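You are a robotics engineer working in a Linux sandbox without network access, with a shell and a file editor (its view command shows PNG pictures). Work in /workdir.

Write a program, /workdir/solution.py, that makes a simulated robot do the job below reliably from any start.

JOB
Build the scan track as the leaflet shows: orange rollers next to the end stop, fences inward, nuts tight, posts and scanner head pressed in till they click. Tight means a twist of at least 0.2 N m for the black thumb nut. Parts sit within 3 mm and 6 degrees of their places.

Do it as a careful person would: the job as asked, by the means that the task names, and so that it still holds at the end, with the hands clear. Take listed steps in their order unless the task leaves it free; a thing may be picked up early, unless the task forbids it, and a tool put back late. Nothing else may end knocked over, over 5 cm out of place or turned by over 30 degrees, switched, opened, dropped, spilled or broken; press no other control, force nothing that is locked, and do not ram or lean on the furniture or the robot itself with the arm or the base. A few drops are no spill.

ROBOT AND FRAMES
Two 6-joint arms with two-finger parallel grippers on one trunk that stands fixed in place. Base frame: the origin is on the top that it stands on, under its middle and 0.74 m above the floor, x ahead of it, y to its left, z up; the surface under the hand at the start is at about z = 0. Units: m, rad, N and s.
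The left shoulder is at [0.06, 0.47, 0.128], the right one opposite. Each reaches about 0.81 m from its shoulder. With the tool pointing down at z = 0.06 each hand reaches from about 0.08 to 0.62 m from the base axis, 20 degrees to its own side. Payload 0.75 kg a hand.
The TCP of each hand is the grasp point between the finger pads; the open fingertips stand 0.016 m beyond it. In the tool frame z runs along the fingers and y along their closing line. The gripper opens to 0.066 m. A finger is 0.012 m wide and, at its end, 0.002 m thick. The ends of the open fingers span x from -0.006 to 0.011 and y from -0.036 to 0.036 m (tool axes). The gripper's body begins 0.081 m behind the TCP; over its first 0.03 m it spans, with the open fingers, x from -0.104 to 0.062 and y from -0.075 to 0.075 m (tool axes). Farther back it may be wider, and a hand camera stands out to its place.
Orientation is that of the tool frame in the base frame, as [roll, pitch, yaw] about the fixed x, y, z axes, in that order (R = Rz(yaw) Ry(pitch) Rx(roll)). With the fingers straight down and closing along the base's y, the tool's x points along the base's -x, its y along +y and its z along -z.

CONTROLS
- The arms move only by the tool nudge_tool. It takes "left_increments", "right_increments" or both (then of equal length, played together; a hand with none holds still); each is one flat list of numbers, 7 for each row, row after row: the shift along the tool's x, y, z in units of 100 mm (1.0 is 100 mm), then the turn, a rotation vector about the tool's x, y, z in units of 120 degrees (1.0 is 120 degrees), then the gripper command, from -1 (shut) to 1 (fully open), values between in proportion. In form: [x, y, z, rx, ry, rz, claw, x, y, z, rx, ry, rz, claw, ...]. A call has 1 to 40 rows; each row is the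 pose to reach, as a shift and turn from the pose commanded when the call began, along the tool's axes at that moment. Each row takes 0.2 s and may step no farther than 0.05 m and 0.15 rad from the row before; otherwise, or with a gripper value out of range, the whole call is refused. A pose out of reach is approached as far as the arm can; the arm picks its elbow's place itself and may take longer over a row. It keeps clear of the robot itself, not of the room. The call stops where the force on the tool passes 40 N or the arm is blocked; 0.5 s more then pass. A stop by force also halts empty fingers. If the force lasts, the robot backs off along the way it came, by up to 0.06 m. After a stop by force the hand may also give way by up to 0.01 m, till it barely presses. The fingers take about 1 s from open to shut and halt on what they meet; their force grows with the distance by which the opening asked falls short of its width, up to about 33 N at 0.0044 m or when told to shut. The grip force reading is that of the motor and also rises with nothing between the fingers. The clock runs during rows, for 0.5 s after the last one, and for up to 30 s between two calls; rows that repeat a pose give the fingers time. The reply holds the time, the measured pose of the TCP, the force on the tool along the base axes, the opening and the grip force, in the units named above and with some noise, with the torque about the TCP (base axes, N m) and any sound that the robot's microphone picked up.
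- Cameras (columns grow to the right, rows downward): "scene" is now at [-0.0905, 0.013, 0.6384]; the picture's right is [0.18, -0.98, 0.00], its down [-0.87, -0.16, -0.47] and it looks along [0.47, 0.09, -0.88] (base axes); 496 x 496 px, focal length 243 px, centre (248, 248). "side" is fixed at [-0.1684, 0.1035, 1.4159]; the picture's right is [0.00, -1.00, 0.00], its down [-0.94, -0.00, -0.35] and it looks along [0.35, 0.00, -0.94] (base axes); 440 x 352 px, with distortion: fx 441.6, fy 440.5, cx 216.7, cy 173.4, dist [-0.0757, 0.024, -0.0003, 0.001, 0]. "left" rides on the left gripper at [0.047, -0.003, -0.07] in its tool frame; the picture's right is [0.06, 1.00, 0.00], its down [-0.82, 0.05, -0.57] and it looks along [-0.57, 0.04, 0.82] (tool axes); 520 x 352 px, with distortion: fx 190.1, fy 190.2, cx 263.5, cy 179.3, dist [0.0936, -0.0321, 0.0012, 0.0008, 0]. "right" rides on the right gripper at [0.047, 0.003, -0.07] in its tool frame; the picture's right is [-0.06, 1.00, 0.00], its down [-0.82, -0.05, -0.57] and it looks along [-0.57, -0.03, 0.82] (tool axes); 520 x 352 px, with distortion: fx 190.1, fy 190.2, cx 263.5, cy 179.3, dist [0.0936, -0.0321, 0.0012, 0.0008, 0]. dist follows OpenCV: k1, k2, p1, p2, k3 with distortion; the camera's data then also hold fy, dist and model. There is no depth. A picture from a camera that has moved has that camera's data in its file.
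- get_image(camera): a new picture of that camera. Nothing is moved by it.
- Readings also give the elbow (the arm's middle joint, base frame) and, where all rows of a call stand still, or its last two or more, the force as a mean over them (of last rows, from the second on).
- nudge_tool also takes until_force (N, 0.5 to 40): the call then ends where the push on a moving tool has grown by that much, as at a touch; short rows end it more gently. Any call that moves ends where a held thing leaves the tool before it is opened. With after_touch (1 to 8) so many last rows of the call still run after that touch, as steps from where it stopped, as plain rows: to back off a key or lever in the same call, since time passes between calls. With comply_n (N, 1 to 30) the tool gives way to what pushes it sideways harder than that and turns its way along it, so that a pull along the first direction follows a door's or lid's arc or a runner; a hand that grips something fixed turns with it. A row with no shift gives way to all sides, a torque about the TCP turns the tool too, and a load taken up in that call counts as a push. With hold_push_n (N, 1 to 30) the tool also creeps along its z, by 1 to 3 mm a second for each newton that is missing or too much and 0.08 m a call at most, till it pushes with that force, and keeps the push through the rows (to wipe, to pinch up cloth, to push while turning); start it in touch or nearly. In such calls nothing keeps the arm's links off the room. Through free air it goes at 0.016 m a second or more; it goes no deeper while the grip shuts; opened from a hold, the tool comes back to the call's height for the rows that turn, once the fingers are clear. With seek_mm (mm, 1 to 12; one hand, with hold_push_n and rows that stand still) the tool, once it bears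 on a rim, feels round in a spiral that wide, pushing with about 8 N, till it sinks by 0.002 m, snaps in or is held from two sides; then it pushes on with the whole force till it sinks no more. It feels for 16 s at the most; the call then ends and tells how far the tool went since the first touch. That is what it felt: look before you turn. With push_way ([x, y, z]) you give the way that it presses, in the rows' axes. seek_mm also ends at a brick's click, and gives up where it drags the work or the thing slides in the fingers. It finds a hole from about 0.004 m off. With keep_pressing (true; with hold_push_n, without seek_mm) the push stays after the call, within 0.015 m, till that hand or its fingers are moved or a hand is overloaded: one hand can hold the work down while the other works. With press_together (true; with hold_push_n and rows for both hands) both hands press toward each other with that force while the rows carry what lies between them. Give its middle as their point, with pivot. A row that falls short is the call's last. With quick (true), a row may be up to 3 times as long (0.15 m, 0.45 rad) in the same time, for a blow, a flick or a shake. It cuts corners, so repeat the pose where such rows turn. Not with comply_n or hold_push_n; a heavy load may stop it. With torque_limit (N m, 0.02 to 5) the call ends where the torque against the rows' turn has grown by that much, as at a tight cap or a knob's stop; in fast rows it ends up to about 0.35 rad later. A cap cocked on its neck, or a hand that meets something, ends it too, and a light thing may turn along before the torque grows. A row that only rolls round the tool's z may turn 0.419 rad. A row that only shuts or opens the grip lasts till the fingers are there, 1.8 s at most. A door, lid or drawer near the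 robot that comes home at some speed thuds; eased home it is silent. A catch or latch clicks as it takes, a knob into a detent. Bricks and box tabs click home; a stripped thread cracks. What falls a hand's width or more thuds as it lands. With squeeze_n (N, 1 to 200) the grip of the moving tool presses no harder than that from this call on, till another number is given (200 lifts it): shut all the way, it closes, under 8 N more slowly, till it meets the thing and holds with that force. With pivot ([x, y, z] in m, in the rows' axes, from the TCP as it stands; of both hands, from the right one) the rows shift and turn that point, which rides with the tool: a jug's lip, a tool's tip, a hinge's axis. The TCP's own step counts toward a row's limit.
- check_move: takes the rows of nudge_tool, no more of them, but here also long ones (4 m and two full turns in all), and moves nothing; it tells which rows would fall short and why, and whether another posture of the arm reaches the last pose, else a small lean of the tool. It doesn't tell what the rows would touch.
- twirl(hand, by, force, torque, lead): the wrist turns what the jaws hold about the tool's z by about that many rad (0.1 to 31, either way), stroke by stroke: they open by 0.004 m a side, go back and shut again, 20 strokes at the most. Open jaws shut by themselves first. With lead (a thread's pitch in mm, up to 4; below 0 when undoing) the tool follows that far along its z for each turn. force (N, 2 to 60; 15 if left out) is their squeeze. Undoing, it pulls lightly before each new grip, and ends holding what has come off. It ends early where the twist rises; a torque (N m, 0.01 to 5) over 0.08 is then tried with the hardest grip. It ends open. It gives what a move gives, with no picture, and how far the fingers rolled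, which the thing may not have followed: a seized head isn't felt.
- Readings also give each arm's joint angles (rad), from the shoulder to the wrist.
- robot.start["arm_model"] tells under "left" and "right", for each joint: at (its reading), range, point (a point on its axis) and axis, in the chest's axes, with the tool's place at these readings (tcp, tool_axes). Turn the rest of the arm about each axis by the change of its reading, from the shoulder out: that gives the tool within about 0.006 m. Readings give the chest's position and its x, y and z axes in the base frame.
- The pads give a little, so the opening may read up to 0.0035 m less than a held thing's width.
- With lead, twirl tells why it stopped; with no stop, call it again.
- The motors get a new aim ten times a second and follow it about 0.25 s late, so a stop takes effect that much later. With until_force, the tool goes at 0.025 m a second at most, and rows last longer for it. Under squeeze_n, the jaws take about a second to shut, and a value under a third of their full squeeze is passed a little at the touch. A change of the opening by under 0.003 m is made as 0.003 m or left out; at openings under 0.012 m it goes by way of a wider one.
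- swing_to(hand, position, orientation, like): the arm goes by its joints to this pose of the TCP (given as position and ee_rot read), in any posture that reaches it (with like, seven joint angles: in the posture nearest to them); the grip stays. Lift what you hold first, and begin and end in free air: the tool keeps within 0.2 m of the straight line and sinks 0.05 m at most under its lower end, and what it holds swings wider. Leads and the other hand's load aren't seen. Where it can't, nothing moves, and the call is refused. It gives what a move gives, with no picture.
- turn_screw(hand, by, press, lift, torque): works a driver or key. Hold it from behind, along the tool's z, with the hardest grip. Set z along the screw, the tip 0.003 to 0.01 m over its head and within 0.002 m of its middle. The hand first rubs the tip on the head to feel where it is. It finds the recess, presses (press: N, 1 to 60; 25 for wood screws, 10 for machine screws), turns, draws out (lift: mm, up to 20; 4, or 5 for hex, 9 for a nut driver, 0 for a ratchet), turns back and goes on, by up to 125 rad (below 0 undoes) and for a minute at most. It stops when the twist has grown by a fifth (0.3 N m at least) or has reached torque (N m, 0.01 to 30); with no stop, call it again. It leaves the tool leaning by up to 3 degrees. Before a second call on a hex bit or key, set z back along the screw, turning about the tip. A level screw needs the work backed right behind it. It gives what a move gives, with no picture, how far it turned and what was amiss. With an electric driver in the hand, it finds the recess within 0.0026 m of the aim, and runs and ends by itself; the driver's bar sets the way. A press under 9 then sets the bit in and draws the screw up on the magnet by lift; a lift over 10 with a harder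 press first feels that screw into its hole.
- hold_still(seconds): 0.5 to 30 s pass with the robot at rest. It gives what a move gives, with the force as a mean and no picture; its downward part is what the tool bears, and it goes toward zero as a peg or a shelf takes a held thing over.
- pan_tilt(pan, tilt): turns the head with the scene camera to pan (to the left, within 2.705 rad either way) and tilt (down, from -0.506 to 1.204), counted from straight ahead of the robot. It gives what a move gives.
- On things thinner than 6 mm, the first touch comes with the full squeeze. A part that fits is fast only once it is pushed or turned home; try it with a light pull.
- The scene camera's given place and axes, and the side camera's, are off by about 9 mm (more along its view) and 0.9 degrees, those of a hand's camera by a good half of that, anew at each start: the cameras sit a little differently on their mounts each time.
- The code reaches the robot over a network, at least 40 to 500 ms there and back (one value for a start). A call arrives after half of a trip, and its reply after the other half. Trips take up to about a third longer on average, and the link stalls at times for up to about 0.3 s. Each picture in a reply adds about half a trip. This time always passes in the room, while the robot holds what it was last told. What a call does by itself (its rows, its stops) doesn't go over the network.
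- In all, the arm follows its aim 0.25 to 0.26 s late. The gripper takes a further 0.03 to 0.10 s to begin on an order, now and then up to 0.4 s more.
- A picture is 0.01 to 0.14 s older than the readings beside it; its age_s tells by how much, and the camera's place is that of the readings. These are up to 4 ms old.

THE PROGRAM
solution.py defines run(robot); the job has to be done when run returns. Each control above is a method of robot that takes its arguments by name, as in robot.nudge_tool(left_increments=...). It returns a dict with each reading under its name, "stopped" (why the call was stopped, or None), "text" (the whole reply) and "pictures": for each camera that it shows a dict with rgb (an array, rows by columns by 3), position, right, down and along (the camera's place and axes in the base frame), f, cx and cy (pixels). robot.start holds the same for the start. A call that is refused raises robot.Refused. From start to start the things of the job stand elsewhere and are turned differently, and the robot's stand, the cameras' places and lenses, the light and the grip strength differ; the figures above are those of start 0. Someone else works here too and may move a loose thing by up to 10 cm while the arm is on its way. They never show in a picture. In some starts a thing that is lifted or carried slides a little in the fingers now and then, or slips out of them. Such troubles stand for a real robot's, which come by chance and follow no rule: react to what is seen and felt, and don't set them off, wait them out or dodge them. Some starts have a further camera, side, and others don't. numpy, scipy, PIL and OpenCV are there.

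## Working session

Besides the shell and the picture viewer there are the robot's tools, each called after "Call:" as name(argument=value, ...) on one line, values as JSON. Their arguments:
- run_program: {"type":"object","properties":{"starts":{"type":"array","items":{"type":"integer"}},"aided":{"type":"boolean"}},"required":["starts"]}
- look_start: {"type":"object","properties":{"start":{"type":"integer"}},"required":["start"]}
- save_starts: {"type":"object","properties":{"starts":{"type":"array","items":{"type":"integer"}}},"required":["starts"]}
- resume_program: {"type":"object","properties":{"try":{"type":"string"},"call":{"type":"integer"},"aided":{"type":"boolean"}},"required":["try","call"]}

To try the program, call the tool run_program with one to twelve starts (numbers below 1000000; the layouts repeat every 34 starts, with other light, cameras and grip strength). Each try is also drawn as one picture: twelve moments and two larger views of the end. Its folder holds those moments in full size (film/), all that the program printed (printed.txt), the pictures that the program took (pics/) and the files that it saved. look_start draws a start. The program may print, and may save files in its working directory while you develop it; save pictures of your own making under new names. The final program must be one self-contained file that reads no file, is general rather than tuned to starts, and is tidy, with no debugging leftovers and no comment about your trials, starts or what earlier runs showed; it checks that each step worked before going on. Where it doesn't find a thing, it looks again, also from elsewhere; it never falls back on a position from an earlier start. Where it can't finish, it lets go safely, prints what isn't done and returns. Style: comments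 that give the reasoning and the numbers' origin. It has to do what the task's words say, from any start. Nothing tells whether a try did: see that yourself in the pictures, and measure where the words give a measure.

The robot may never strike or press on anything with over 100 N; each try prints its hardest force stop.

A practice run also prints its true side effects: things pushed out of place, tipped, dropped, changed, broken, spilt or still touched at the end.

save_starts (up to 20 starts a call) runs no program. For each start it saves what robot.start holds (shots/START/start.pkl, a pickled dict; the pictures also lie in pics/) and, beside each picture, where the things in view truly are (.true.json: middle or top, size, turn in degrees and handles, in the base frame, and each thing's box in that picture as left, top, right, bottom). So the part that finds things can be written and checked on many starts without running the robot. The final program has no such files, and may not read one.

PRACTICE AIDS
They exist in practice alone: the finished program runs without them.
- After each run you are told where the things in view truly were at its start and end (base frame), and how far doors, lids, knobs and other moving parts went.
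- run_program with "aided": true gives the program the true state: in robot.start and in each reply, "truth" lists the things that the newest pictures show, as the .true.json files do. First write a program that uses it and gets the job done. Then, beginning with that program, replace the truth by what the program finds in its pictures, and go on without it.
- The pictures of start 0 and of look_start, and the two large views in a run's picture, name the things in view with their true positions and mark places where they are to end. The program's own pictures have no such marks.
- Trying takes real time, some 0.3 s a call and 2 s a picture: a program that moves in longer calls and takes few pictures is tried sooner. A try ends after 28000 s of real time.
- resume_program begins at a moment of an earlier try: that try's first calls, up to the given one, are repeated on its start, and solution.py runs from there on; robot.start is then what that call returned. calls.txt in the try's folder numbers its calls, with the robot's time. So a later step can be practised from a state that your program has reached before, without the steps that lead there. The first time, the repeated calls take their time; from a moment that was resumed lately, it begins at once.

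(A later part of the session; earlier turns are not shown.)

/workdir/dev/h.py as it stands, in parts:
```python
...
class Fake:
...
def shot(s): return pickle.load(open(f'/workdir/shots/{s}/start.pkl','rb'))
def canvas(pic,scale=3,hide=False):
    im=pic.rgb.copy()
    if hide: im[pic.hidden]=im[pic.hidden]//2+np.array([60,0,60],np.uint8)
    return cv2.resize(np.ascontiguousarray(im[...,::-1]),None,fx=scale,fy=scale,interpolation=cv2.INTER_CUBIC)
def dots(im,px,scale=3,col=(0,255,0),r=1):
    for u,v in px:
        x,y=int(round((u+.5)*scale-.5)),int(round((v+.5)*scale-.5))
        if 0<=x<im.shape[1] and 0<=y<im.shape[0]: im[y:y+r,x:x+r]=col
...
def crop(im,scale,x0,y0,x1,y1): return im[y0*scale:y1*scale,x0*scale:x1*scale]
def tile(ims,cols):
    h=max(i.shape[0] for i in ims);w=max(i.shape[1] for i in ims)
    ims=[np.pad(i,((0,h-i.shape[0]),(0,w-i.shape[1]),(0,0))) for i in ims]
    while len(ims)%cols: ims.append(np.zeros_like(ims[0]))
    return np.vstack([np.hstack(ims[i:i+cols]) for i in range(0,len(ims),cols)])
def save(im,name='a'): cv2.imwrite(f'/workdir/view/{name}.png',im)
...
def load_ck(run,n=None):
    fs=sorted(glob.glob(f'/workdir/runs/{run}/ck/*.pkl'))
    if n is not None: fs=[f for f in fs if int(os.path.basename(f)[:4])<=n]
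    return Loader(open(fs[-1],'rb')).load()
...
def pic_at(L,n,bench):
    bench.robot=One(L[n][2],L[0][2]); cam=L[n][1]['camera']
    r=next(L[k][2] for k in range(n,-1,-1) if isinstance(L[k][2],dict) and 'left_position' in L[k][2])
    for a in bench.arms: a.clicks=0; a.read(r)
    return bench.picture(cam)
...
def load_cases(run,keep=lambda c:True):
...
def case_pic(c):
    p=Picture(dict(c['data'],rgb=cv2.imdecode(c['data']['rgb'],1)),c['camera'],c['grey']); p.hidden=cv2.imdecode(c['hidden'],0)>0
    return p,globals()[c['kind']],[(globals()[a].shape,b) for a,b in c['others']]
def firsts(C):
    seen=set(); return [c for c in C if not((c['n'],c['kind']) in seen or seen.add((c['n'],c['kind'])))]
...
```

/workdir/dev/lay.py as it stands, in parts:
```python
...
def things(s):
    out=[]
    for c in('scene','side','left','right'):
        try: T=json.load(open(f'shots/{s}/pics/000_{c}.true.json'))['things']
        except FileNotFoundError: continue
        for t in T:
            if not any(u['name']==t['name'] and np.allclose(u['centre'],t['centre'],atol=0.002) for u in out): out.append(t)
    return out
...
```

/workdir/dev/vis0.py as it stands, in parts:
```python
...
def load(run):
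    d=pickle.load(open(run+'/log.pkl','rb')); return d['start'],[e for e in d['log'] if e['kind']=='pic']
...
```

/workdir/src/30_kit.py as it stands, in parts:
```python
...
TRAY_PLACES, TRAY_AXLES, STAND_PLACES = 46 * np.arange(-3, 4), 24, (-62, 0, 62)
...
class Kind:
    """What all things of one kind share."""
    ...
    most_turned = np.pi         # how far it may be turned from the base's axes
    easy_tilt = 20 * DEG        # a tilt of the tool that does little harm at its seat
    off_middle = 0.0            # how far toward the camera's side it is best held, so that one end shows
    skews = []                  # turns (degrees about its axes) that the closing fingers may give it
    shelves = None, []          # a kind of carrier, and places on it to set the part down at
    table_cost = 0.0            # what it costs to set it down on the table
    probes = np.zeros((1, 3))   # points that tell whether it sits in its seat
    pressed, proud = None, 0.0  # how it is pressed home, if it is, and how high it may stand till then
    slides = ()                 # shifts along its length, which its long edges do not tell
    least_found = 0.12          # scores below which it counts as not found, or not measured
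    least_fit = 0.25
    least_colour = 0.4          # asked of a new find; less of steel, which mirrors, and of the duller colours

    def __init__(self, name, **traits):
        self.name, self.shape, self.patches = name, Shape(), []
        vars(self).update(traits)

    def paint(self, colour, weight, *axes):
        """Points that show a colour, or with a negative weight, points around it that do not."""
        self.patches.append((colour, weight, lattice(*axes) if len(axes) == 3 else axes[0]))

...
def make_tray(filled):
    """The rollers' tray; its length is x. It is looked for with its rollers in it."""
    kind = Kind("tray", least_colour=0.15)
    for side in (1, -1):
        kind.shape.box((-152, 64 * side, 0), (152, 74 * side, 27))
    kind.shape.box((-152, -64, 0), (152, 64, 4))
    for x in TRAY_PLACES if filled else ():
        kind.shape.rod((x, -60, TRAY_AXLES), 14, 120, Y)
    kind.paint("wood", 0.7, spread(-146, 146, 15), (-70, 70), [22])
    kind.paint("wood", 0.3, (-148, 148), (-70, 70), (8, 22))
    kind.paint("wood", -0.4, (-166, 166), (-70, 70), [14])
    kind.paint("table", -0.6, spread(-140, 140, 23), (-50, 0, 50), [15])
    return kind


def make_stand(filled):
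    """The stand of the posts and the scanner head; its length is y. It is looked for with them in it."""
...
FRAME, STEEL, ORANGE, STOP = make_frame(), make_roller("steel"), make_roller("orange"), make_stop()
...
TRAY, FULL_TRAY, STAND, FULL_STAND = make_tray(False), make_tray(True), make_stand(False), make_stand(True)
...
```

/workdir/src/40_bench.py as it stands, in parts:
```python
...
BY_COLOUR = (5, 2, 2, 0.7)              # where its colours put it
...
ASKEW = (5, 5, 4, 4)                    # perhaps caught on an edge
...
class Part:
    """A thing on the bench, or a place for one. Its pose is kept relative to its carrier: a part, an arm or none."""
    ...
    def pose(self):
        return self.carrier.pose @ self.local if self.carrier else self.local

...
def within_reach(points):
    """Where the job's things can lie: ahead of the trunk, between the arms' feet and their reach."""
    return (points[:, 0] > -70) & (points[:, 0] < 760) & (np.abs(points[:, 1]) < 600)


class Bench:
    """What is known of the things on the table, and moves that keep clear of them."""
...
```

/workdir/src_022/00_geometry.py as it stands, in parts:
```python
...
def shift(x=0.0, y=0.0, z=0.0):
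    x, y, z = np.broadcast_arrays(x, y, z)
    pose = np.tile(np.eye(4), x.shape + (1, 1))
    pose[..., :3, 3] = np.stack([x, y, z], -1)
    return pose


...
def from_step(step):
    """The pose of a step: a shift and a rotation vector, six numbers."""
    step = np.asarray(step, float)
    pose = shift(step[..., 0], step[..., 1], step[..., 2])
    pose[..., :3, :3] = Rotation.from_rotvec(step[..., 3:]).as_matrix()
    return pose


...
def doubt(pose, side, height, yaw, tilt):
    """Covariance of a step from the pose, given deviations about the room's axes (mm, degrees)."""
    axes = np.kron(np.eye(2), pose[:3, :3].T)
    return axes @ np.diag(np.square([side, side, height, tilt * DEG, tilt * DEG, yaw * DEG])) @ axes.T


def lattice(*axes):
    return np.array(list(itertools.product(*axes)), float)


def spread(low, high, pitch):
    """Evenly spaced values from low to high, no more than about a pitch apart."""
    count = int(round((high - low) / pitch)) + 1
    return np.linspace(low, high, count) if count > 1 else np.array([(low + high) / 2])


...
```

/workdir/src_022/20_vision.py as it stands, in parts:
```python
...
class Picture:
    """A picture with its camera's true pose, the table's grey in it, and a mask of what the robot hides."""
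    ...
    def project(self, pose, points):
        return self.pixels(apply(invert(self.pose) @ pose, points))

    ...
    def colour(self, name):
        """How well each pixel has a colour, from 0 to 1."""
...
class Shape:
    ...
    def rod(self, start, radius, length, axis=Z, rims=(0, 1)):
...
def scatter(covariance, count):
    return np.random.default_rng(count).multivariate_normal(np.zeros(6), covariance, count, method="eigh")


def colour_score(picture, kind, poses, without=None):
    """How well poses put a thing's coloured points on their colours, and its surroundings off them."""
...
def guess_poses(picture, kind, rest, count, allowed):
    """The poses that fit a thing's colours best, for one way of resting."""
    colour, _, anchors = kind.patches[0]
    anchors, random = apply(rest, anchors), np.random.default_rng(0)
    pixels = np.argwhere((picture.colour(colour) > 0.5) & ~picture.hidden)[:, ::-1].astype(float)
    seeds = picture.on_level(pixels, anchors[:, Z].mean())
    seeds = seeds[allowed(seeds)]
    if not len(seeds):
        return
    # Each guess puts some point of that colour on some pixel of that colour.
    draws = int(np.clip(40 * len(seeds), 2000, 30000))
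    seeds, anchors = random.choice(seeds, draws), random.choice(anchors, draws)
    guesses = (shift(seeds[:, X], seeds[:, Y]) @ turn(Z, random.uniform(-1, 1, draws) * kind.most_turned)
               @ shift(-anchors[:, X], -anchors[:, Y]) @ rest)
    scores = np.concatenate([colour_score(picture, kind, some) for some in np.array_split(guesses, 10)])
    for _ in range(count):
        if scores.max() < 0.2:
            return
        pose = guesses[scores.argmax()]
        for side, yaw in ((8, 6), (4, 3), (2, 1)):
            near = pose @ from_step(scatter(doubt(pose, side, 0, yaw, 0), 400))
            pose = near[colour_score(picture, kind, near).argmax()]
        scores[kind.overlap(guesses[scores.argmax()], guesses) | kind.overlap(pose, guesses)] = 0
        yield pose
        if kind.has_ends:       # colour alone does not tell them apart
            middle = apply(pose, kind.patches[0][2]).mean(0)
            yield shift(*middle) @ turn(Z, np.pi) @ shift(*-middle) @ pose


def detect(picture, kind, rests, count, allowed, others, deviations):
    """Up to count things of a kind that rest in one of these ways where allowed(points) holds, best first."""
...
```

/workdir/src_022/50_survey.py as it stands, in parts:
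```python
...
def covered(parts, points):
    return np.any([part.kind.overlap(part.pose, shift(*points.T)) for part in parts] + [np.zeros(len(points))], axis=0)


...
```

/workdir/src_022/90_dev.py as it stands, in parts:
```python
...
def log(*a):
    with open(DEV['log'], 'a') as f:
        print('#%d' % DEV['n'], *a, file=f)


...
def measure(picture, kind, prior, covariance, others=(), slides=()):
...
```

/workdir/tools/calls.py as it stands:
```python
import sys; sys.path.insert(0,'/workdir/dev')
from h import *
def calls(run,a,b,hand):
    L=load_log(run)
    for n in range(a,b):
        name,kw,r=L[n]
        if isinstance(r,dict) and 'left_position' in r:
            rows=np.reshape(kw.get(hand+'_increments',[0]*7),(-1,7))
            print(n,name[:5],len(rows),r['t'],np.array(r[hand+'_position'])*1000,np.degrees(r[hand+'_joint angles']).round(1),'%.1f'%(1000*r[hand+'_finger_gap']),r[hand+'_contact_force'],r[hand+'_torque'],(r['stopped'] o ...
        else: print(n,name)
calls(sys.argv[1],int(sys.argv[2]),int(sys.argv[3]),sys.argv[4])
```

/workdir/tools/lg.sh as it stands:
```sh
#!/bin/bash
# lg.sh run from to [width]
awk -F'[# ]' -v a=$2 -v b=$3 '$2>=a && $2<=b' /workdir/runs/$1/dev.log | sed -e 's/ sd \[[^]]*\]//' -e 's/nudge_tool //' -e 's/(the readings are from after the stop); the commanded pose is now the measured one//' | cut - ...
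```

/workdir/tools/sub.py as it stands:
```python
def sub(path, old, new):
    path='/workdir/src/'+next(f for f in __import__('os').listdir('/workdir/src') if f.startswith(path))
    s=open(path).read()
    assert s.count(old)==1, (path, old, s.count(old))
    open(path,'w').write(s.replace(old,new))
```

```bash
cd /workdir && cat > dev/mk_surveys.py <<'EOF'
from h import *
import re
# the second survey's scene picture of each run, with the calibrated camera
out=[]
for d in sorted(glob.glob('/workdir/runs/0[12][0-9]_start*')):
    run=os.path.basename(d)
    if int(run[:3])<17 or int(run[:3]) in(19,) or not os.path.exists(d+'/dev.log'): continue
    s=int(d.split('start')[1]); ls=[l for l in open(d+'/dev.log') if 'detect tray' in l]
    if len(ls)<2: continue
    n=int(ls[1].split()[0][1:])
    L=[]
    with open(d+'/log.pkl','rb') as f:
        for k in range(n+1): L.append(pickle.load(f))
    p=L[n][2]['pictures'][L[n][1]['camera']]; p['rgb']=cv2.imdecode(p['rgb'],1)
    try: b=load_ck(run,n+80 if 0 else int(os.path.basename(sorted(glob.glob(d+'/ck/*.pkl'))[0])[:4])).bench
    except Exception as e: print(run,e); continue
    nb=Bench(Fake(shot(s%34))); nb.scene_error=b.scene_error; nb.greys=b.greys
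    pic=pic_at(L,n,nb)
    out.append(dict(run=run,s=s,data=p,pose=pic.pose,grey=pic.grey,hidden=pic.hidden,frame=b.parts[0].pose))
pickle.dump(out,open('/workdir/dev/surveys.pkl','wb')); print(len(out))
EOF
python3 dev/mk_surveys.py
cat > dev/t_tray2.py <<'EOF'
from h import *
S=pickle.load(open('dev/surveys.pkl','rb'))
def pic_of(c):
    p=Picture(c['data'],c['pose'],c['grey']); p.hidden=c['hidden']; return p
def truth(c):
    ro=np.array([t['centre'][:2] for t in things(c['s']%34) if 'roller' in t['name']])*1000; return shift(ro[:,0].min()+138,ro[0,1])
if __name__=='__main__':
  ims=[]
  for c in S:
    if c['run'] in sys.argv[1:]:
        p=pic_of(c); T=truth(c); px=p.project(T,np.zeros((1,3)))[0].astype(int); box=(max(px[0]-75,0),max(px[1]-75,0),px[0]+75,px[1]+75)
        im=canvas(p,4,True); ims.append(crop(im,4,*box))
        m=(np.dstack([p.colour('table')*.5,p.colour('wood'),p.colour('orange')])*255).astype(np.uint8); m=cv2.resize(m,None,fx=4,fy=4,interpolation=cv2.INTER_NEAREST)
        for _,w,pts in FULL_TRAY.patches: dots(m,p.project(T,pts),4,(255,255,255) if w>0 else (255,0,255),2)
        ims.append(crop(m,4,*box))
        print(c['run'],[round(float(colour_score(p,FULL_TRAY,T@shift(x))),2) for x in range(-50,51,10)])
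  save(tile(ims,2))
EOF
python3 dev/t_tray2.py 023_start110 023_start107
```

```text
020_start2 list index out of range
020_start27 list index out of range
020_start7 list index out of range
56
023_start107 [0.22, 0.29, 0.28, 0.39, 0.38, 0.45, 0.4, 0.3, 0.28, 0.25, 0.24]
023_start110 [0.21, 0.18, 0.34, 0.52, 0.53, 0.62, 0.45, 0.31, 0.45, 0.32, 0.37]
```

View /workdir/view/a.png

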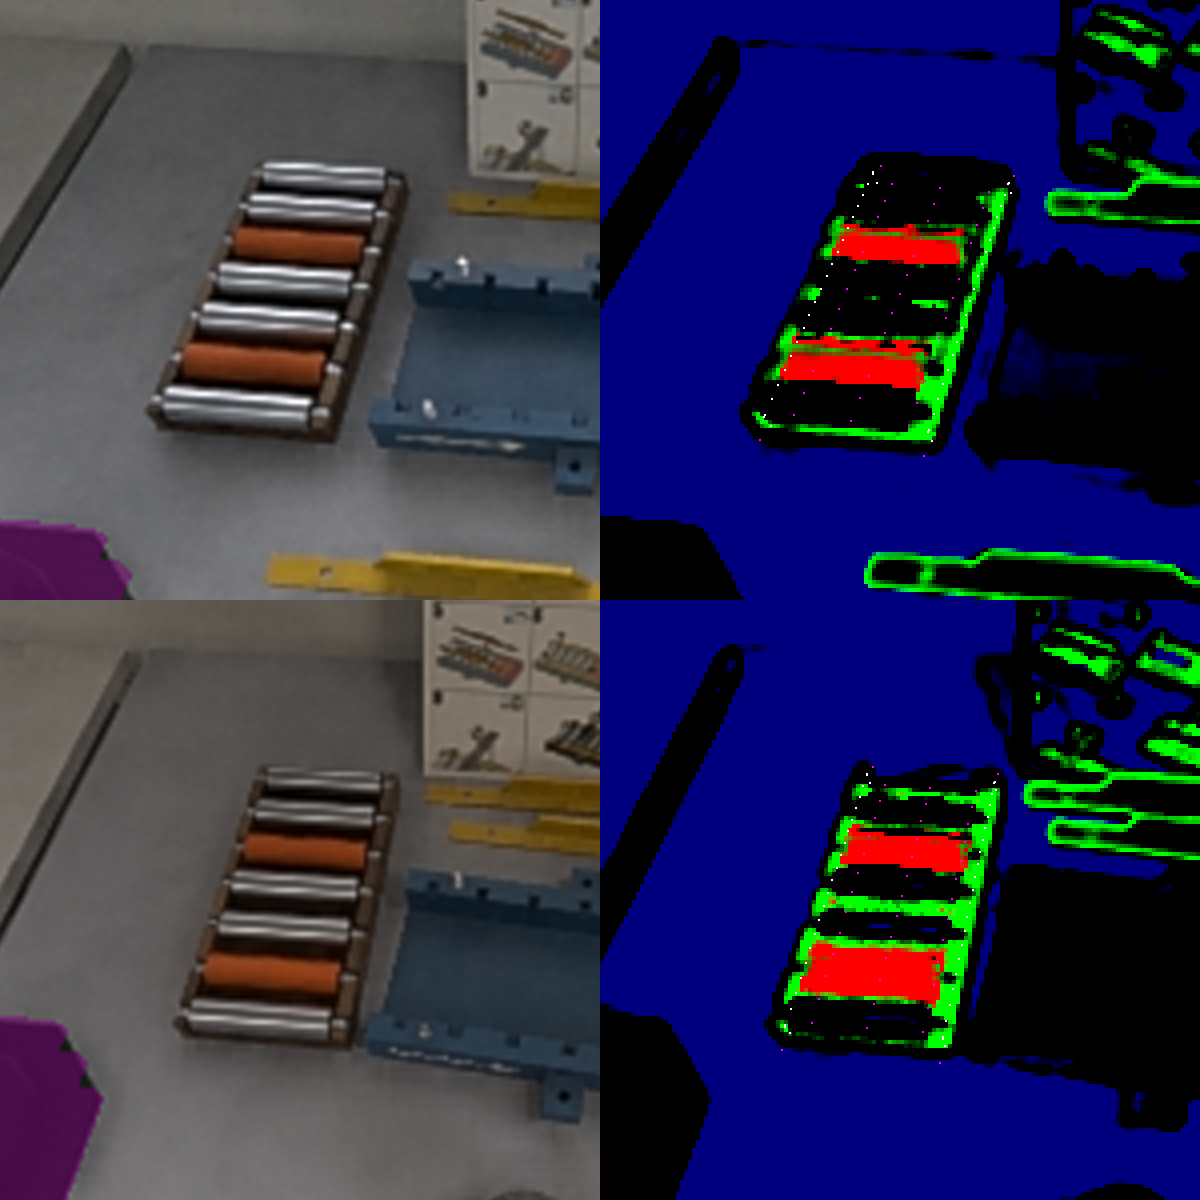

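```bash
cd /workdir && cat > dev/t_tray3.py <<'EOF'
from h import *
import h
from t_tray2 import S,pic_of,truth
def test(tag):
    errs=[]
    for c in S:
        p=pic_of(c); fr=[Part(FRAME,c['frame'])]
        f=h.detect(p,FULL_TRAY,FULL_TRAY.rests,1,lambda q:within_reach(q)&~covered(fr,q),[(FRAME.shape,c['frame'])],BY_COLOUR)
        if not f: errs.append((99,99,0,0)); continue
        e=(f[0].pose-truth(c))[:2,3]; errs.append((*e,f[0].support.mean(),f[0].colour))
    e=np.array(errs); print(tag,'x mean %.1f sd %.1f'%(e[:,0].mean(),e[:,0].std()),'worst',np.sort(np.abs(e[:,0]))[-6:].round(),'y',np.sort(np.abs(e[:,1]))[-3:].round(),'sup',e[:,2].min().round(2),'col',np.sort(e[:,3])[:3],flush=True)
test(sys.argv[1])
EOF
cd /workdir && (time PYTHONPATH=dev:$PYTHONPATH python3 dev/t_tray3.py before) 2>&1 | grep -v "^$\|user\|sys"
PYTHONPATH=tools:$PYTHONPATH python3 - <<'EOF'
from sub import sub
sub('20','''            near = pose @ from_step(scatter(doubt(pose, side, 0, yaw, 0), 400))
''','''            near = pose @ np.r_[from_step(scatter(doubt(pose, side, 0, yaw, 0), 400)), shift(*kind.slides.T)]
''')
sub('30','''    slides = ()                 # shifts''','''    slides = np.zeros((0, 3))   # shifts''')
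sub('30','''    kind = Kind("tray", least_colour=0.15)
''','''    kind = Kind("tray", least_colour=0.15, slides=lattice(range(-50, 51, 4), [0], [0]))
''')
sub('30','''    for x in TRAY_PLACES if filled else ():
        kind.shape.rod((x, -60, TRAY_AXLES), 14, 120, Y)
''','')
sub('30','''    kind.paint("table", -0.6, spread(-140, 140, 23), (-50, 0, 50), [15])
''','''    kind.paint("table", -0.6, spread(-140, 140, 23), (-50, 0, 50), [15])
    for x in TRAY_PLACES if filled else ():
        kind.shape.rod((x, -60, TRAY_AXLES), 14, 120, Y)
        kind.paint("orange", 0.15, (x - 10, x, x + 10), (-45, 0, 45), [TRAY_AXLES])      # whichever two are
''')
EOF
PYTHONPATH=dev:$PYTHONPATH python3 dev/t_tray3.py after
```

```text
before x mean 0.4 sd 8.3 worst [ 9. 10. 13. 24. 28. 39.] y [ 7.  9. 10.] sup 0.43 col [0.39 0.48 0.48]
real	0m59.012s
after x mean -1.3 sd 3.9 worst [ 8.  8.  8.  8.  8. 10.] y [6. 7. 9.] sup 0.43 col [0.72 0.74 0.77]
```

```bash
cd /workdir && cat > dev/t_roll.py <<'EOF'
from h import *
# first look at each roller in the tray: result with and without slides across
runs=sys.argv[1:]
for run in runs:
    s=int(run.split('start')[1]); ro=np.array([t['centre'][:2] for t in things(s%34) if 'roller' in t['name']])*1000
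    C=firsts(load_cases(run,lambda c:c['kind'] in('STEEL','ORANGE') and c['n']<260))
    out=[]
    for c in C:
        pr=c['prior']
        if abs(pr[1,3]-ro[0,1])>20 or pr[2,3]>34: continue
        p,k,o=case_pic(c)
        f=measure(p,k,pr,c['covariance'],o); g=measure(p,k,pr,doubt(pr,*ASKEW),o,lattice([0],range(-24,25,4),[0]))
        e=lambda f:(f.pose[0,3]-ro[:,0])[np.abs(f.pose[0,3]-ro[:,0]).argmin()]
        out.append('%d:%.0f/%.2f/%.2f>%.0f/%.2f/%.2f'%(c['n'],e(f),f.support.mean(),f.colour,e(g),g.support.mean(),g.colour))
    print(run,' '.join(out[:10]))
EOF
sed -n 71,83p src/90_dev.py; python3 dev/t_roll.py 023_start110 023_start107 023_start103 022_start21
```

```text
def measure(picture, kind, prior, covariance, others=(), slides=()):
    fit = _measure(picture, kind, prior, covariance, others, slides)
    if not DEV['depth']:
        names = {id(k.shape): n for n, k in KINDS.items()}
        with open('cases.pkl', 'ab') as f:
            pickle.dump(dict(n=DEV['n'], kind=names[id(kind.shape)], camera=picture.pose, hidden=cv2.imencode('.png', picture.hidden.astype(np.uint8))[1], grey=picture.grey,
                             prior=prior, covariance=covariance, others=[(names[id(a)], b) for a, b in others], slide=slides, pose=fit.pose, support=fit.support, by=sys._getframe(2).f_code.co_name), f)
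        sd = np.sqrt(np.diag(np.linalg.inv(fit.information + np.linalg.inv(covariance))))
        log('  fit', kind.name, show(fit.pose), 'moved', show6(step_between(prior, fit.pose)), 'sd', show6(sd), 'score %.2f' % fit.score, fit.support, 'col %.2f' % colour_score(picture, kind, fit.pose))
        if DEV['draw']:
            overlay(picture, kind, prior, fit, others)
    return fit

023_start110 58:-15/0.46/0.26>-15/0.51/0.25 60:-15/0.48/0.21>-15/0.55/0.23 62:-15/0.41/0.23>2/0.55/0.74 74:-15/0.43/0.17>-16/0.52/0.16 77:-15/0.53/0.19>-15/0.54/0.20 89:13/0.27/0.50>9/0.37/0.90 91:15/0.36/0.95>1/0.61/0.98 93:-2/0.59/0.99>-2/0.59/0.99 95:-17/0.39/0.49>-17/0.45/0.49 98:-17/0.47/0.53>-17/0.49/0.53
023_start107 57:3/0.65/0.53>3/0.68/0.52 59:3/0.66/0.54>3/0.67/0.54 61:3/0.69/0.46>3/0.69/0.45 83:3/0.67/0.87>3/0.68/0.85 85:3/0.69/0.70>3/0.70/0.71 109:3/0.55/0.73>3/0.59/0.70 111:3/0.60/0.67>3/0.61/0.64 134:3/0.66/0.79>3/0.66/0.79 136:3/0.68/0.71>3/0.71/0.71 158:3/0.63/0.87>3/0.65/0.88
023_start103 58:-6/0.52/0.94>-6/0.56/0.93 60:-6/0.58/0.75>-6/0.59/0.75 74:-6/0.00/0.00>-6/0.00/0.00 78:-6/0.60/0.92>-6/0.62/0.92 80:-6/0.58/0.77>-6/0.58/0.78 102:-6/0.59/0.87>-6/0.62/0.88 104:-6/0.61/0.77>-6/0.63/0.77 126:-6/0.63/0.96>-6/0.65/0.96 128:-6/0.55/0.81>-6/0.56/0.81 150:-6/0.62/0.69>-6/0.62/0.69
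022_start21 57:-7/0.66/0.75>-7/0.66/0.74 60:-7/0.56/0.55>-7/0.56/0.55 85:-6/0.66/0.76>-6/0.68/0.76 88:-6/0.62/0.66>-6/0.64/0.66 111:-7/0.61/0.83>-7/0.64/0.82 113:-7/0.59/0.65>-7/0.59/0.64 137:-6/0.56/0.92>-6/0.60/0.93 139:-6/0.53/0.76>-6/0.57/0.76 161:-6/0.60/0.92>-6/0.64/0.91 163:-6/0.59/0.67>-5/0.59/0.69
```

```bash
cd /workdir; cat src/45_plan.py
```

```text
# ---------------------------------------------------------------------------------- planning

STAND_OFF = 60          # the hand looks from this far behind its grasp
HOVER = 18              # and carries a part to this height over its first touch
RELAY_COST = 10         # what setting a part down on the way is worth, in the costs below
UNCHECKED = 1.5         # the cost put on a grasp whose clearance is not yet known


def lift_from(kind, carrier):
    """How far a part must go straight up from a carrier, or from the table, to be free."""
    return HOVER + (kind.first_touch if carrier else 5)


class Site:
    """What it costs one arm to hold a part at some poses: by pose, by grasp, and by way of applying the grasp.

    The ways are the turns that leave the part alike. Where it is picked off the table, they also
    include askew ones: the closing fingers then turn the part into line.
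    """

    def __init__(self, bench, arm, part, poses, lift, wanted=slice(None), askew=False, seat=False, kind=None):
        kind = self.kind = kind or part.kind
        easy_tilt, self.screwing = kind.easy_tilt if seat else Kind.easy_tilt, seat and kind is NUT
        self.arm, self.obstacles, self.poses = arm, bench.obstacles(part), np.reshape(poses, (-1, 4, 4))
        skews = np.array([(0, 0, 0)] + (kind.skews if askew else []))
        pivots = shift(*(kind.grasps @ shift(z=4))[:, :3, 3].T)[:, None]
        holds = pivots @ from_step(np.c_[0 * skews, skews * DEG]) @ invert(pivots) @ kind.grasps[:, None]
        self.holds = (kind.alike[:, None] @ holds[:, None]).reshape(len(kind.grasps), -1, 4, 4)
        self.skews = np.tile(skews, (len(kind.alike), 1))
        tools = self.poses[:, None, None] @ self.holds[wanted]
        joints, allowed = arm.solve(np.array([tools, raised(tools, lift), tools @ shift(z=-STAND_OFF)]))
        # Upright tools, bent elbows and wrists with room to roll are best. Costs of 1 are slight.
        costs = ((np.arccos(np.clip(-tools[..., 2, 2], -1, 1)) / easy_tilt) ** 2
                 + (np.maximum(0.85 - joints[..., 2].min(0), 0) / 0.2) ** 2
                 + (np.maximum(np.abs(joints[0, ..., 5]) - 2, 0) / 0.6) ** 2
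                 + ((self.skews / [10, 10, 18]) ** 2).sum(1) + self.skews.any(1))
        self.costs = np.full((len(self.poses),) + self.holds.shape[:2], np.inf)
        self.costs[:, wanted] = np.where(allowed.all(0), costs + UNCHECKED, np.inf)
        for failed in [tool for failed_arm, tool in part.failures if failed_arm is arm]:
            self.costs[:, wanted] += 2 * (apart(tools, failed) < 40) * (np.abs(tools - failed)[..., :3, :3].max((-1, -2)) < 0.35)
        # A part that was measured a little below the table has the table there.
        self.outline = shape_balls(part.kind.shape, np.eye(4))
        self.least, self.checked = self.costs.min(2), np.zeros(self.costs.shape, bool)

    def usable(self):
        return np.isfinite(self.least).any(0)

    def best(self, place, grasp):
        """The index of the best way, the tool's pose on the part, and the opening that clears the part."""
        index = place % len(self.poses), grasp, self.costs[place % len(self.poses), grasp].argmin()
        opening = self.kind.width + self.kind.spare + 0.7 * abs(self.skews[index[2], Z])
        return index, self.holds[index[1:]], min(opening, OPEN)

    def check(self, place, grasp):
        """Add the cost of being near other things, which is slow to reckon. True if it was known already."""
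        index, hold, opening = self.best(place, grasp)
        if self.checked[index]:
            return True
        joints, _ = self.arm.solve(self.poses[index[0]] @ hold @ shift(z=np.array([0, -12, -30, -STAND_OFF])))
        centres, radii = arm_balls(self.arm, joints, np.unique(np.r_[hand_balls(opening), hand_balls(self.kind.width)], axis=0))
        room = self.obstacles.clearance(centres, radii, table=False).min()
        table = min(0, (apply(self.poses[index[0]], self.outline[:, :3])[:, 2] - self.outline[:, 3]).min())
        blocked = min(room, (centres[..., 2] - radii).min() - table, self.arm.own_room(joints).min() - 6) < 1
        # The hand's body and the forearm are less exactly known than the fingers.
        room = min(room, self.obstacles.clearance(centres[:, radii > 0], radii[radii > 0]).min() / 2)
        self.costs[index] += np.inf if blocked else (max(7 - room, 0) / 2.2) ** 2 - UNCHECKED
        if self.screwing and not blocked:       # the shorter the strokes, the more of them it takes
            self.costs[index] += 12 / (free_roll(self.obstacles, self.arm, joints[0])[1] - joints[0, 5] + 0.2)
        self.checked[index], self.least[index[:2]] = True, self.costs[index[:2]].min()
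        return False


class Move:
    """One arm's way to carry a part to a goal: the grasp, and the tool's pose on the part at both ends."""

    def __init__(self, cost, start, end, place, grasp):
        self.cost, self.arm, self.grasp, self.place = cost, start.arm, start.kind.grasps[grasp], place
        _, self.pick, self.opening = start.best(place, grasp)
        self.drop, self.goal = end.best(place, grasp)[1], None


def cheapest(part, *stages, extra=0.0):
    """The first move of the best plan. Each stage lists a pair of sites for each arm; stages share a place."""
    kind = stages[0][0][0].kind
    camera_side = kind.grasps[:, :2, X] / norm(kind.grasps[:, :2, X])[:, None]
    liking = (((kind.grasps[:, :2, 3] * camera_side).sum(1) - kind.off_middle) / 30) ** 2
    body_room = Obstacles([(part.kind.shape, np.eye(4))]).clearance(apply(kind.grasps, HAND_BALLS[:, :3]), HAND_BALLS[:, 3], table=False)
    liking[body_room < 4] = np.inf
    while True:
        totals = [np.array([start.least + end.least + liking for start, end in stage]) for stage in stages]
        sums = extra + sum(total.min((0, 2)) for total in totals)
        place = sums.argmin()
        if sums[place] == np.inf:
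            return None
        choices = [np.unravel_index(total[:, place].argmin(), total[:, place].shape) for total in totals]
        if all([site.check(place, grasp) for stage, (arm, grasp) in zip(stages, choices) for site in stage[arm]]):
            return Move(sums[place], *stages[0][choices[0][0]], place, choices[0][1])


def shelves(bench, part):
    """Free places to set a part down at, the best first: their poses, costs and carriers."""
    kind, places = part.kind, []
    outline = shape_balls(kind.shape, np.eye(4))
    outline = outline[::1 + len(outline) // 60]

    def room(poses, *left_out):
        return bench.obstacles(part, *left_out).clearance(apply(poses, outline[:, :3]), outline[:, 3], table=False)

    for carrier in bench.parts:
        if carrier.kind.name == kind.shelves[0]:
            poses = carrier.pose @ kind.shelves[1]
            places += [(pose, 1.0, carrier) for pose in poses[room(poses, carrier) > -1.5]]
    x, y, yaw = bench.random.permutation(lattice(range(150, 520, 25), range(-275, 276, 25), np.arange(12) * 30 * DEG)).T
    poses = shift(x, y) @ turn(Z, yaw) @ kind.rests[0]
    places += [(pose, kind.table_cost + (max(35 - gap, 0) / 15) ** 2, None) for pose, gap in zip(poses, room(poses)) if gap > 10]
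    return sorted(places, key=lambda place: place[1])[:400]


def plan(bench, part, seat):
    """The next move that brings a part to its seat: straight there, or to a place from which it goes on."""
    lift = lift_from(part.kind, seat.carrier)
    starts = [Site(bench, arm, part, part.pose, lift_from(part.kind, part.carrier), askew=not part.carrier) for arm in bench.arms]
    ends = [Site(bench, arm, part, seat.pose, lift, seat=True) for arm in bench.arms]
    move = cheapest(part, list(zip(starts, ends)))
    if move:
        move.goal = seat
    places = shelves(bench, part) if not move or move.cost > RELAY_COST else []
    if places and any(start.usable().any() for start in starts):
        poses, costs, carriers = zip(*places)
        middles = [Site(bench, arm, part, poses, lift, start.usable() | end.usable())
                   for arm, start, end in zip(bench.arms, starts, ends)]
        relay = cheapest(part, list(zip(starts, middles)), list(zip(middles, ends)), extra=RELAY_COST + np.array(costs))
        if relay and (not move or relay.cost < move.cost):
            move = relay
            move.goal = Part(part.kind, poses[relay.place], carriers[relay.place])
    return move


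def plan_fastening(bench, part):
    """The hand and grasp to press a seated part home with, or to tighten it."""
    sites = [Site(bench, arm, part, part.pose, 0, seat=True, kind=part.kind.pressed) for arm in bench.arms]
    return cheapest(part, list(zip(sites, sites)))


def plan_set_down(bench, part, arm, spoilt):
    """Where to put a part down as it lies in the fingers: where it came from, or else on a free place."""
    held = copy.copy(part.kind)
    held.grasps = invert(part.local)[None]
    places = [(part.origin.pose, 0.0, part.origin.carrier)] + shelves(bench, part)
    poses, costs, carriers = zip(*places)
    site = Site(bench, arm, part, poses, lift_from(part.kind, True), kind=held)
    costs = np.add(costs, [apart(pose, part.pose) / 100 + 100 * any(apart(pose, each.pose) < 20 for each in spoilt) for pose in poses])
    move = cheapest(part, [(site, site)], extra=costs)
    if move:
        move.goal = Part(part.kind, poses[move.place], carriers[move.place])
    return move
```

```bash
cd /workdir && f(){ echo "== $1"; tools/lg.sh $1 $2 $3 150 | grep -v "detect\|  down\|CHECK" | tail -${4:-9}; }; f 023_start103 420 431 8; f 023_start107 655 682 14; f 023_start112 325 337 7
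```

```text
== 023_start103
#420 RESULT rail [-0.8 0.0 -1.2|-0.3 0.4 0.1]
#420 PLAN nut left cost 4.3 final True (232.6 -45.1 19.8|yaw 105.8 tilt 180.0) (338.7 282.3 71.3|yaw -99.3 tilt 179.8)
#422   fit nut (233.0 -46.3 -0.6|yaw -74.2 tilt 0.0) moved [1.2 0.1 -0.4|-0.0 -0.0 -0.0] score 0.55 [0.55 0.6  0.55] col 0.83
#424   fit nut (233.3 -46.8 -1.1|yaw -74.2 tilt 0.0) moved [0.6 0.1 -0.5|-0.0 -0.0 -0.0] score 0.58 [0.58 0.59 0.59] col 0.98
#425   pick 24 [-0.23  0.4  -1.41] [ 0.9 -0.6  1.1]
#426   pick 10 [ 0.39  0.22 -0.83] [-1.2  0.5  2.5]
#431   pick 0 [ 0.94 -2.07  7.95] [-0.6  2.  13.4]
#431 TROUBLE the fingers do not get around the nut
== 023_start107
#661   regrip [-0.2  -0.2   1.06] 23.6 [ 4.    3.41 -0.34]
#662   stroke 32.8 True 0.08 23.2 [6.8 6.5 0.6]
#668 TROUBLE the hand does not come to rest around a nut
#672 PLAN nut right cost 9.1 final False (433.0 -56.2 78.4|yaw -43.7 tilt 179.9) None
#674   fit frame (355.2 47.2 4.7|yaw -88.6 tilt 0.2) moved [-0.3 0.4 0.1|0.0 -0.0 0.1] score 0.37 [0.37 0.48 0.64] col 0.16
#674   fit nut (434.0 -56.7 55.5|yaw -88.6 tilt 0.1) moved [0.8 0.4 -3.1|-0.1 0.0 -0.0] score 0.32 [0.32 0.34 0.34] col 0.78
#674   fit nut (433.4 -55.2 50.6|yaw -88.6 tilt 0.5) moved [-0.7 -0.1 -7.9|-0.2 0.6 0.0] score 0.50 [0.5  0.5  0.49] col 0.84
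#677   fit frame (354.7 47.3 4.8|yaw -88.7 tilt 0.2) moved [-0.1 -0.5 0.1|-0.0 0.0 -0.1] score 0.33 [0.33 0.54 0.59] col 0.13
#677   fit nut (432.7 -55.8 51.1|yaw -88.7 tilt 0.2) moved [-0.1 -0.2 -1.9|0.0 -0.0 -0.0] score 0.50 [0.51 0.5  0.53] col 0.81
#682   pick 24 [-1.46 -2.64 -6.97] [-0.3 -0.2 -2. ]
#682 TROUBLE the fingers do not get around the nut
== 023_start112
#326 RESULT end stop [0.7 -0.7 0.6|-1.1 -0.6 -0.2]
#326 PLAN rail left cost 0.9 final True (472.8 149.8 25.8|yaw 86.8 tilt 179.8) (233.4 189.6 71.7|yaw 89.7 tilt 179.9)
#329   fit rail (464.1 113.2 -1.6|yaw -93.4 tilt 0.2) moved [2.0 2.4 -1.4|-0.0 -0.0 -0.2] score 0.48 [0.57 0.48 0.6 ] col 0.73
#331   fit rail (463.8 112.7 -1.7|yaw -93.4 tilt 0.4) moved [0.5 -0.3 -0.2|-0.1 -0.2 -0.0] score 0.46 [0.46 0.49 0.55] col 0.76
#332   pick 24 [0.73 0.37 2.17] [0.9 0.  0.5]
#337   pick 10 [ 5.24 -0.34 11.96] [ 2.6  0.4 11.1]
#337 TROUBLE the fingers do not get around the rail
```

```bash
cd /workdir && tools/lg.sh 023_start103 432 440 150 | head -8; python3 tools/calls.py 023_start107 662 683 right | cut -c1-170; sed -n '/^class Arm/,$p' src/10_arm.py
```

```text
#435 PLAN nut left cost 4.3 final True (333.3 25.9 19.8|yaw 101.6 tilt 180.0) (338.7 282.3 71.3|yaw -99.3 tilt 179.8)
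#437   fit nut (334.0 24.6 -0.6|yaw -78.4 tilt 0.0) moved [1.4 0.4 -0.4|0.0 -0.0 -0.0] score 0.56 [0.56 0.64 0.59] col 0.91
#439   fit nut (333.6 24.5 -0.4|yaw -78.4 tilt 0.0) moved [-0.0 -0.4 0.1|-0.0 -0.0 -0.0] score 0.56 [0.56 0.62 0.59] col 1.00
#440   pick 24 [-0.05  1.06 -2.02] [ 0.3 -0.9  1.2]
662 nudge 15 1192.9 [431.1 -70.5  74. ] [ 48.5  45.6   0.   48.7  -3.9  88.6 160. ] 23.2 [6.8, 6.5, 0.6] [-0.11, -0.12, 0.09]  last [0. 0. 0.] [  0.     0.   320.62]
663 nudge 2 1194.2 [430.3 -69.8  75.9] [ 48.5  45.4   0.   48.7  -3.6  88.6 160. ] 37.2 [5.5, 6.4, 0.2] [-0.01, -0.01, 0.04]  last [0. 0. 0.] [-0. -0.  0.]
664 nudge 15 1197.8 [428.9 -69.9  76.7] [  48.7   45.3    0.    48.7   -3.7   89.  -160.2] 37.2 [0.4, -0.8, -2.5] [-0.01, -0.02, -0.04]  last [0. 0. 0.] [   0.      0.   
665 nudge 2 1198.9 [431.5 -72.   68.3] [  48.3   46.2    0.    48.8   -3.7   88.6 -160.7] 37.2 [-0.7, -1.0, 1.0] [0.08, -0.02, -0.03]  last [ 0.56  6.01 22.37] [-0.72 -2.
666 nudge 2 1200.0 [430.3 -72.2  71. ] [  48.4   45.8    0.    48.9   -3.7   88.8 -160.6] 37.2 [3.5, 4.1, -0.9] [-0.03, 0.01, 0.04]  last [ -1.47  -6.21 -19.87] [ 0.67  1
667 nudge 2 1201.1 [429.1 -70.2  69. ] [  48.6   46.     0.    48.9   -3.6   88.5 -160.4] 37.2 [0.0, -0.7, -0.3] [0.03, 0.03, 0.07]  last [-1.65 -0.97 19.22] [-0.64 -1.89
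668 nudge 2 1202.2 [429.1 -70.2  67.6] [  48.6   46.2    0.    48.8   -3.6   88.6 -160.4] 37.2 [-1.8, -1.7, 0.7] [0.03, 0.01, -0.09]  last [2.39 7.2  0.57] [-0.18  0.    
669 nudge 2 1203.2 [428.8 -70.8  65.5] [  48.6   46.     0.    49.5   -3.6   88.  -160.4] 37.1 [3.6, 3.4, 5.2] [0.05, 0.05, 0.01]  last [-2.45 -3.84 -1.83] [ 0.19  0.34 -
670 nudge 2 1204.5 [431.  -72.2  65.5] [  48.3   45.9    0.    49.7   -3.7   87.7 -160.4] 49.1 [3.9, 4.7, 2.5] [0.04, 0.06, -0.01]  last [ 0. -0.  0.] [ 0.  0. -0.]
671 nudge 4 1206.0 [429.8 -73.8  90.7] [  48.4   45.2    0.    46.2   -3.8   92.3 -160.4] 49.1 [0.2, -1.4, -1.6] [0.05, -0.05, 0.02]  last [ -0.49   2.61 -39.27] [0.48 1.
672 nudge 4 1207.5 [428.6 -74.9 112.3] [  48.4   45.8    0.    41.1   -3.9   97.7 -160.5] 66.0 [-5.4, -6.1, -1.0] [0.01, -0.04, 0.01]  last [-2.88  1.2  -7.38] [-0.76 -2.
673 nudge 10 1210.3 [429.6 -73.2 131.6] [ 48.4  46.7   0.   35.7  -3.9 101.8 -87.4] 66.0 [-1.6, -2.7, -1.0] [-0.02, -0.01, 0.03]  last [  1.05   2.67 -23.26] [ 0.94  0.52
674 get_image
675 nudge 4 1212.8 [430.8 -72.4 101.4] [ 48.4  46.3   0.   42.2  -3.9  95.6 -87.1] 66.0 [1.6, 0.6, 1.7] [-0.04, -0.01, 0.04]  last [-2.65 -1.87 40.62] [-1.18  0.11 -0.4 ]
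676 nudge 2 1213.9 [429.  -70.9 104.6] [ 48.6  45.9   0.   42.3  -3.6  95.6 -87. ] 66.0 [2.5, 1.7, -1.2] [0.02, -0.04, 0.05]  last [ -2.41  -0.55 -23.11] [ 2.46 -0.24 -0.
677 get_image
678 nudge 2 1215.7 [428.5 -72.5  88.5] [ 48.6  45.7   0.   45.8  -3.8  92.5 -86.8] 37.0 [0.3, 1.0, 0.9] [0.01, 0.06, 0.0]  last [ 6.26  1.79 36.04] [-2.56  0.38  0.44]
679 nudge 2 1216.8 [427.8 -73.1  86.2] [ 48.5  46.1   0.   45.6  -3.7  93.  -86.8] 37.0 [-3.0, -3.8, -0.3] [-0.05, 0.03, 0.02]  last [-0.04 -1.68 -3.73] [ 0.43 -0.21  0.0
680 nudge 2 1217.9 [428.6 -72.7  88.4] [ 48.5  45.9   0.   45.4  -3.7  93.  -86.8] 37.0 [0.4, -0.9, -2.0] [0.04, -0.08, -0.01]  last [  1.31   0.17 -17.85] [ 1.86 -0.09 -
681 nudge 2 1219.0 [428.9 -72.8  88.9] [ 48.5  45.8   0.   45.4  -3.7  93.  -86.8] 37.0 [-0.6, 1.1, -2.1] [-0.02, -0.02, 0.02]  last [ 0.   -0.   -0.59] [ 0.06  0.   -0.0
682 nudge 2 1220.0 [429.2 -73.   89.7] [ 48.4  45.8   0.   45.3  -3.7  93.  -86.8] 37.0 [-0.3, -0.2, -2.0] [0.03, -0.04, 0.02]  last [-0.33  0.01  0.02] [-0.   0.  -0.1]
class Arm:
    """One arm. "Joints" are always as the motors read them; "tool" and "camera" are true poses."""

    def __init__(self, robot, hand):
        self.robot, self.hand = robot, hand
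        self.side = 1 if hand == "left" else -1
        chest = np.array(robot.start["chest position"])
        self.foot = shift(*(1000 * (chest + robot.start["arm_model"][hand]["point"][1])))
        self.error = np.zeros(len(ARM_DOUBT))
        self.clicks = 0                     # how many were heard in this step while this arm moved
        self.read(robot.start)
        self.mount = invert(self.read_pose) @ camera_pose(robot.start["pictures"][hand])
        self.aim = self.joints.copy()       # the commanded joints, from which rows are counted
        self.aim_known, self.stopped = False, None
        self.opening = OPEN                 # the commanded opening
        self.lead = FIRST_LEAD.copy()
        # Waist turned outward and hand high: clear of the work, the other arm and the head's view.
        self.parking = np.array([0.3 * self.side, -0.2, 1.75, 0.0, 1.6, 0.0])

    def read(self, reply):
        self.reply = reply
        self.clicks += len(re.findall("heard:.*(snap|click)", reply.get("text", "")))
        self.read_pose = shift(*(1000 * np.array(reply[self.hand + "_position"])))
        self.read_pose[:3, :3] = Rotation.from_euler("xyz", reply[self.hand + "_ee_rot"]).as_matrix()
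        self.joints = solve_joints(self.foot, self.read_pose)
        self.gap = 1000 * reply[self.hand + "_finger_gap"]
        self.force = np.array(reply.get(self.hand + "_mean force", reply[self.hand + "_contact_force"]))
        self.twist = -np.dot(reply[self.hand + "_torque"], self.read_pose[:3, Z])       # N m against a forward roll

    def true_foot(self, error):
        return self.foot @ from_step(np.r_[error[6:11], 0])

    def links(self, joints, error=None):
        error = self.error if error is None else error
        return link_poses(self.true_foot(error), joints + error[:6])

    def tool(self, joints=None):
        return self.links(self.joints if joints is None else joints)[-1]

    @property
    def pose(self):
        return self.tool()

    def camera(self, joints=None, error=None):
        error = self.error if error is None else error
        return self.links(self.joints if joints is None else joints, error)[-1] @ self.mount @ from_step(error[11:])

    def solve(self, tool):
        """The joints that put the tool at a pose, and whether they are allowed."""
        true = solve_joints(self.true_foot(self.error), tool)
        joints = true - self.error[:6]
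        allowed = ((joints >= LOWEST_JOINTS) & (joints <= HIGHEST_JOINTS)).all(-1)
        return joints, allowed & (true[..., 2] > STRAIGHT_ELBOW + 0.1)

    def solve_leaning(self, tool):
        """The joints for the TCP's place, with the tool leant toward the shoulder as far as need be."""
        way = tool[:3, 3] - self.foot[:3, 3]
        pivot = shift(*tool[:3, 3]) @ turn(Z, np.arctan2(way[1], way[0]))
        joints, allowed = self.solve(pivot @ turn(Y, -np.arange(60) * DEG) @ invert(pivot) @ tool)
        return joints[allowed.argmax()] if allowed.any() else None

    def own_room(self, joints):
        """The robot stops the fingers' slide 103 mm from a point 105 mm over the arm's foot; how far off that is."""
        point = apply(invert(link_poses(self.foot, joints)[-1]), np.r_[self.foot[:2, 3], 105][None])[..., 0, :]
        return norm(np.maximum(np.abs(point - [0, 0, -96]) - [35, 75, 15], 0)) - 103

    def jacobian(self):
        poses = self.links(self.joints)
        axes = np.array([pose[:3, axis] for pose, (_, axis) in zip(poses, CHAIN)])
        levers = poses[-1][:3, 3] - np.array([pose[:3, 3] for pose in poses[:-1]])
        return np.hstack([np.cross(axes, levers), axes]).T

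    def play(self, aims, rest=1, pace=1.0, **options):
        """Command the joints through these aims and rest there for some rows; False if it was stopped."""
        rows = []
        for start, end in zip([self.aim] + list(aims), aims):
            for count in itertools.count(1):
                joints = np.linspace(start, end, count + 1)
                tools = link_poses(self.foot, joints)[-1]
                steps = step_between(tools[:-1], tools[1:])
                # A row may step 50 mm and 0.15 rad.
                if norm(steps[:, :3]).max() < 47 * pace and norm(steps[:, 3:]).max() < 0.145 * pace:
                    break
            rows.extend(joints[1:])
        rows.extend([rows[-1]] * rest)
        for first in range(0, len(rows), 40):
            joints = np.array([self.aim] + rows[first:first + 40])
            tools = link_poses(self.foot, joints)[-1]
            steps = step_between(tools[0], tools[1:]) / np.repeat([100, 120 * DEG], 3)
            increments = np.c_[steps, np.full(len(steps), 2 * self.opening / OPEN - 1)]
            if not self.nudge(increments, joints[-1], **options):
                return False
        return True

    def nudge(self, rows, aim, **options):
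        try:
            self.read(self.robot.nudge_tool(**{self.hand + "_increments": rows.ravel().tolist()}, **options))
        except self.robot.Refused as refusal:
            raise Trouble(f"a move of the {self.hand} arm was refused: {refusal}") from None
        self.aim = aim
        self.stopped = self.reply["stopped"] or ("out of reach" if "out of reach" in self.reply["text"] else None)
        if self.stopped:
            self.aim, self.aim_known = self.joints.copy(), False     # the command now lies about where the tool is
        return not self.stopped

    def roll(self, wrist, step=0.41, **options):
        """Turn only the last joint, to this angle; False if it was stopped. Such a row may turn 0.419 rad."""
        angle = wrist - self.aim[5]
        rows = np.zeros((min(int(abs(angle) / step) + 2, 40), 7))
        rows[:, 5] = np.minimum(np.arange(1, len(rows) + 1) / (len(rows) - 1), 1) * angle / (120 * DEG)
        rows[:, 6] = 2 * self.opening / OPEN - 1
        return self.nudge(rows, np.r_[self.aim[:5], wrist], **options)

    def press(self, newtons, aside=(0, 0)):
        """Bear down harder by this much, and aim aside. Each joint winds up by its share, so that the force is upright."""
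        jacobian = self.jacobian()
        steer = np.linalg.solve(jacobian, np.r_[aside, 0, 0, 0, 0])
        return self.play([self.aim + steer - newtons * jacobian[Z] / 1000 / STIFFNESS], rest=2)

    def relax(self):
        self.play([self.joints + self.lead.mean(0)])

    def fix_aim(self):
        """In free air, make the commanded pose known again: only swing_to takes an absolute one."""
        if not self.aim_known:
            aim = np.clip(self.joints + self.lead.mean(0), LOWEST_JOINTS, HIGHEST_JOINTS)
            tool = link_poses(self.foot, aim)[-1]
            like = np.insert(aim * [-self.side, 1, 1, -self.side, 1, -self.side], 2, 0)
            try:
                self.read(self.robot.swing_to(
                    hand=self.hand, position=(tool[:3, 3] / 1000).tolist(),
                    orientation=Rotation.from_matrix(tool[:3, :3]).as_euler("xyz").tolist(), like=like.tolist()))
            except self.robot.Refused:
                return
            self.aim, self.aim_known = aim, not self.reply["stopped"]

    def sweep(self, path, pace):
        """A coarse move through free air."""
        # Each corner is given twice, or the arm would cut it.
        if not self.play(np.repeat(path, 2, 0) + self.lead.mean(0), 0, pace):
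            raise Trouble(f"the {self.hand} arm was stopped on its way: {self.stopped}")

    def glide(self, tool, learn=True, rest=1, **options):
        """A fine, straight move. The aim leads each joint by its friction; False if it was stopped."""
        start = self.tool()
        way = step_between(start, tool)
        count = int(max(norm(way[:3]) / 12, norm(way[3:]) / 0.05)) + 1
        path, _ = self.solve(start @ from_step(np.linspace(0, 1, count + 1)[1:, None] * way))
        if np.abs(path[-1] - self.joints).max() > 1.0 or apart(self.tool(path[-1]), tool) > 3:
            raise Trouble(f"the {self.hand} arm cannot reach on in a straight line")
        travel = path[-1] - self.joints
        forward, each = (travel > 0).astype(int), np.arange(6)
        moving = np.abs(travel) > 0.06 * DEG      # less than this the motors do not resolve
        lead = np.where(moving, self.lead[forward, each], np.clip(self.aim - self.joints, *self.lead))
        if not self.play(list(path + lead), rest, **options):
            return False
        if learn and self.force[Z] < CONTACT:       # a hand that bears on something tells nothing of friction
            short = np.clip(np.where(moving, path[-1] - self.joints, 0), -DEG, DEG)
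            self.lead[forward, each] += 0.7 * short
            self.lead[1 - forward, each] += 0.3 * short
            self.lead = np.clip(np.sort(self.lead, 0), FIRST_LEAD - LEAD_RANGE, FIRST_LEAD + LEAD_RANGE)
        return True

    def retreat(self, tool):
        """Glide toward a pose, but only as far as the elbow stays bent."""
        poses = self.pose @ from_step(np.linspace(0, 1, 11)[:, None] * step_between(self.pose, tool))
        bent = self.solve(poses)[0][:, 2] + self.error[2] > STRAIGHT_ELBOW + 0.1
        return self.glide(poses[np.flatnonzero(bent).max(initial=0)], learn=False)

    def settle(self, tool, points=np.zeros((1, 3)), within=0.8, tries=4):
        """Glide to a pose until some points on the tool are over their places, or it is stopped; gives the worst miss."""
        for _ in range(tries):
            self.glide(tool)
            miss = max(apply(self.tool(), points) - apply(tool, points), key=lambda each: norm(each[:2]))
            if self.stopped or (norm(miss[:2]) < within and abs(miss[Z]) < 2 * within):
                break
        return miss

    def set_fingers(self, opening):
        self.opening = float(np.clip(opening, 0, OPEN))
        return self.play([self.aim])

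    def grips(self, width):
        """Whether the fingers are shut on something of this width. The pads give by up to 3.5 mm."""
        return self.opening == 0 and -4.5 < self.gap - width < 1.5
```

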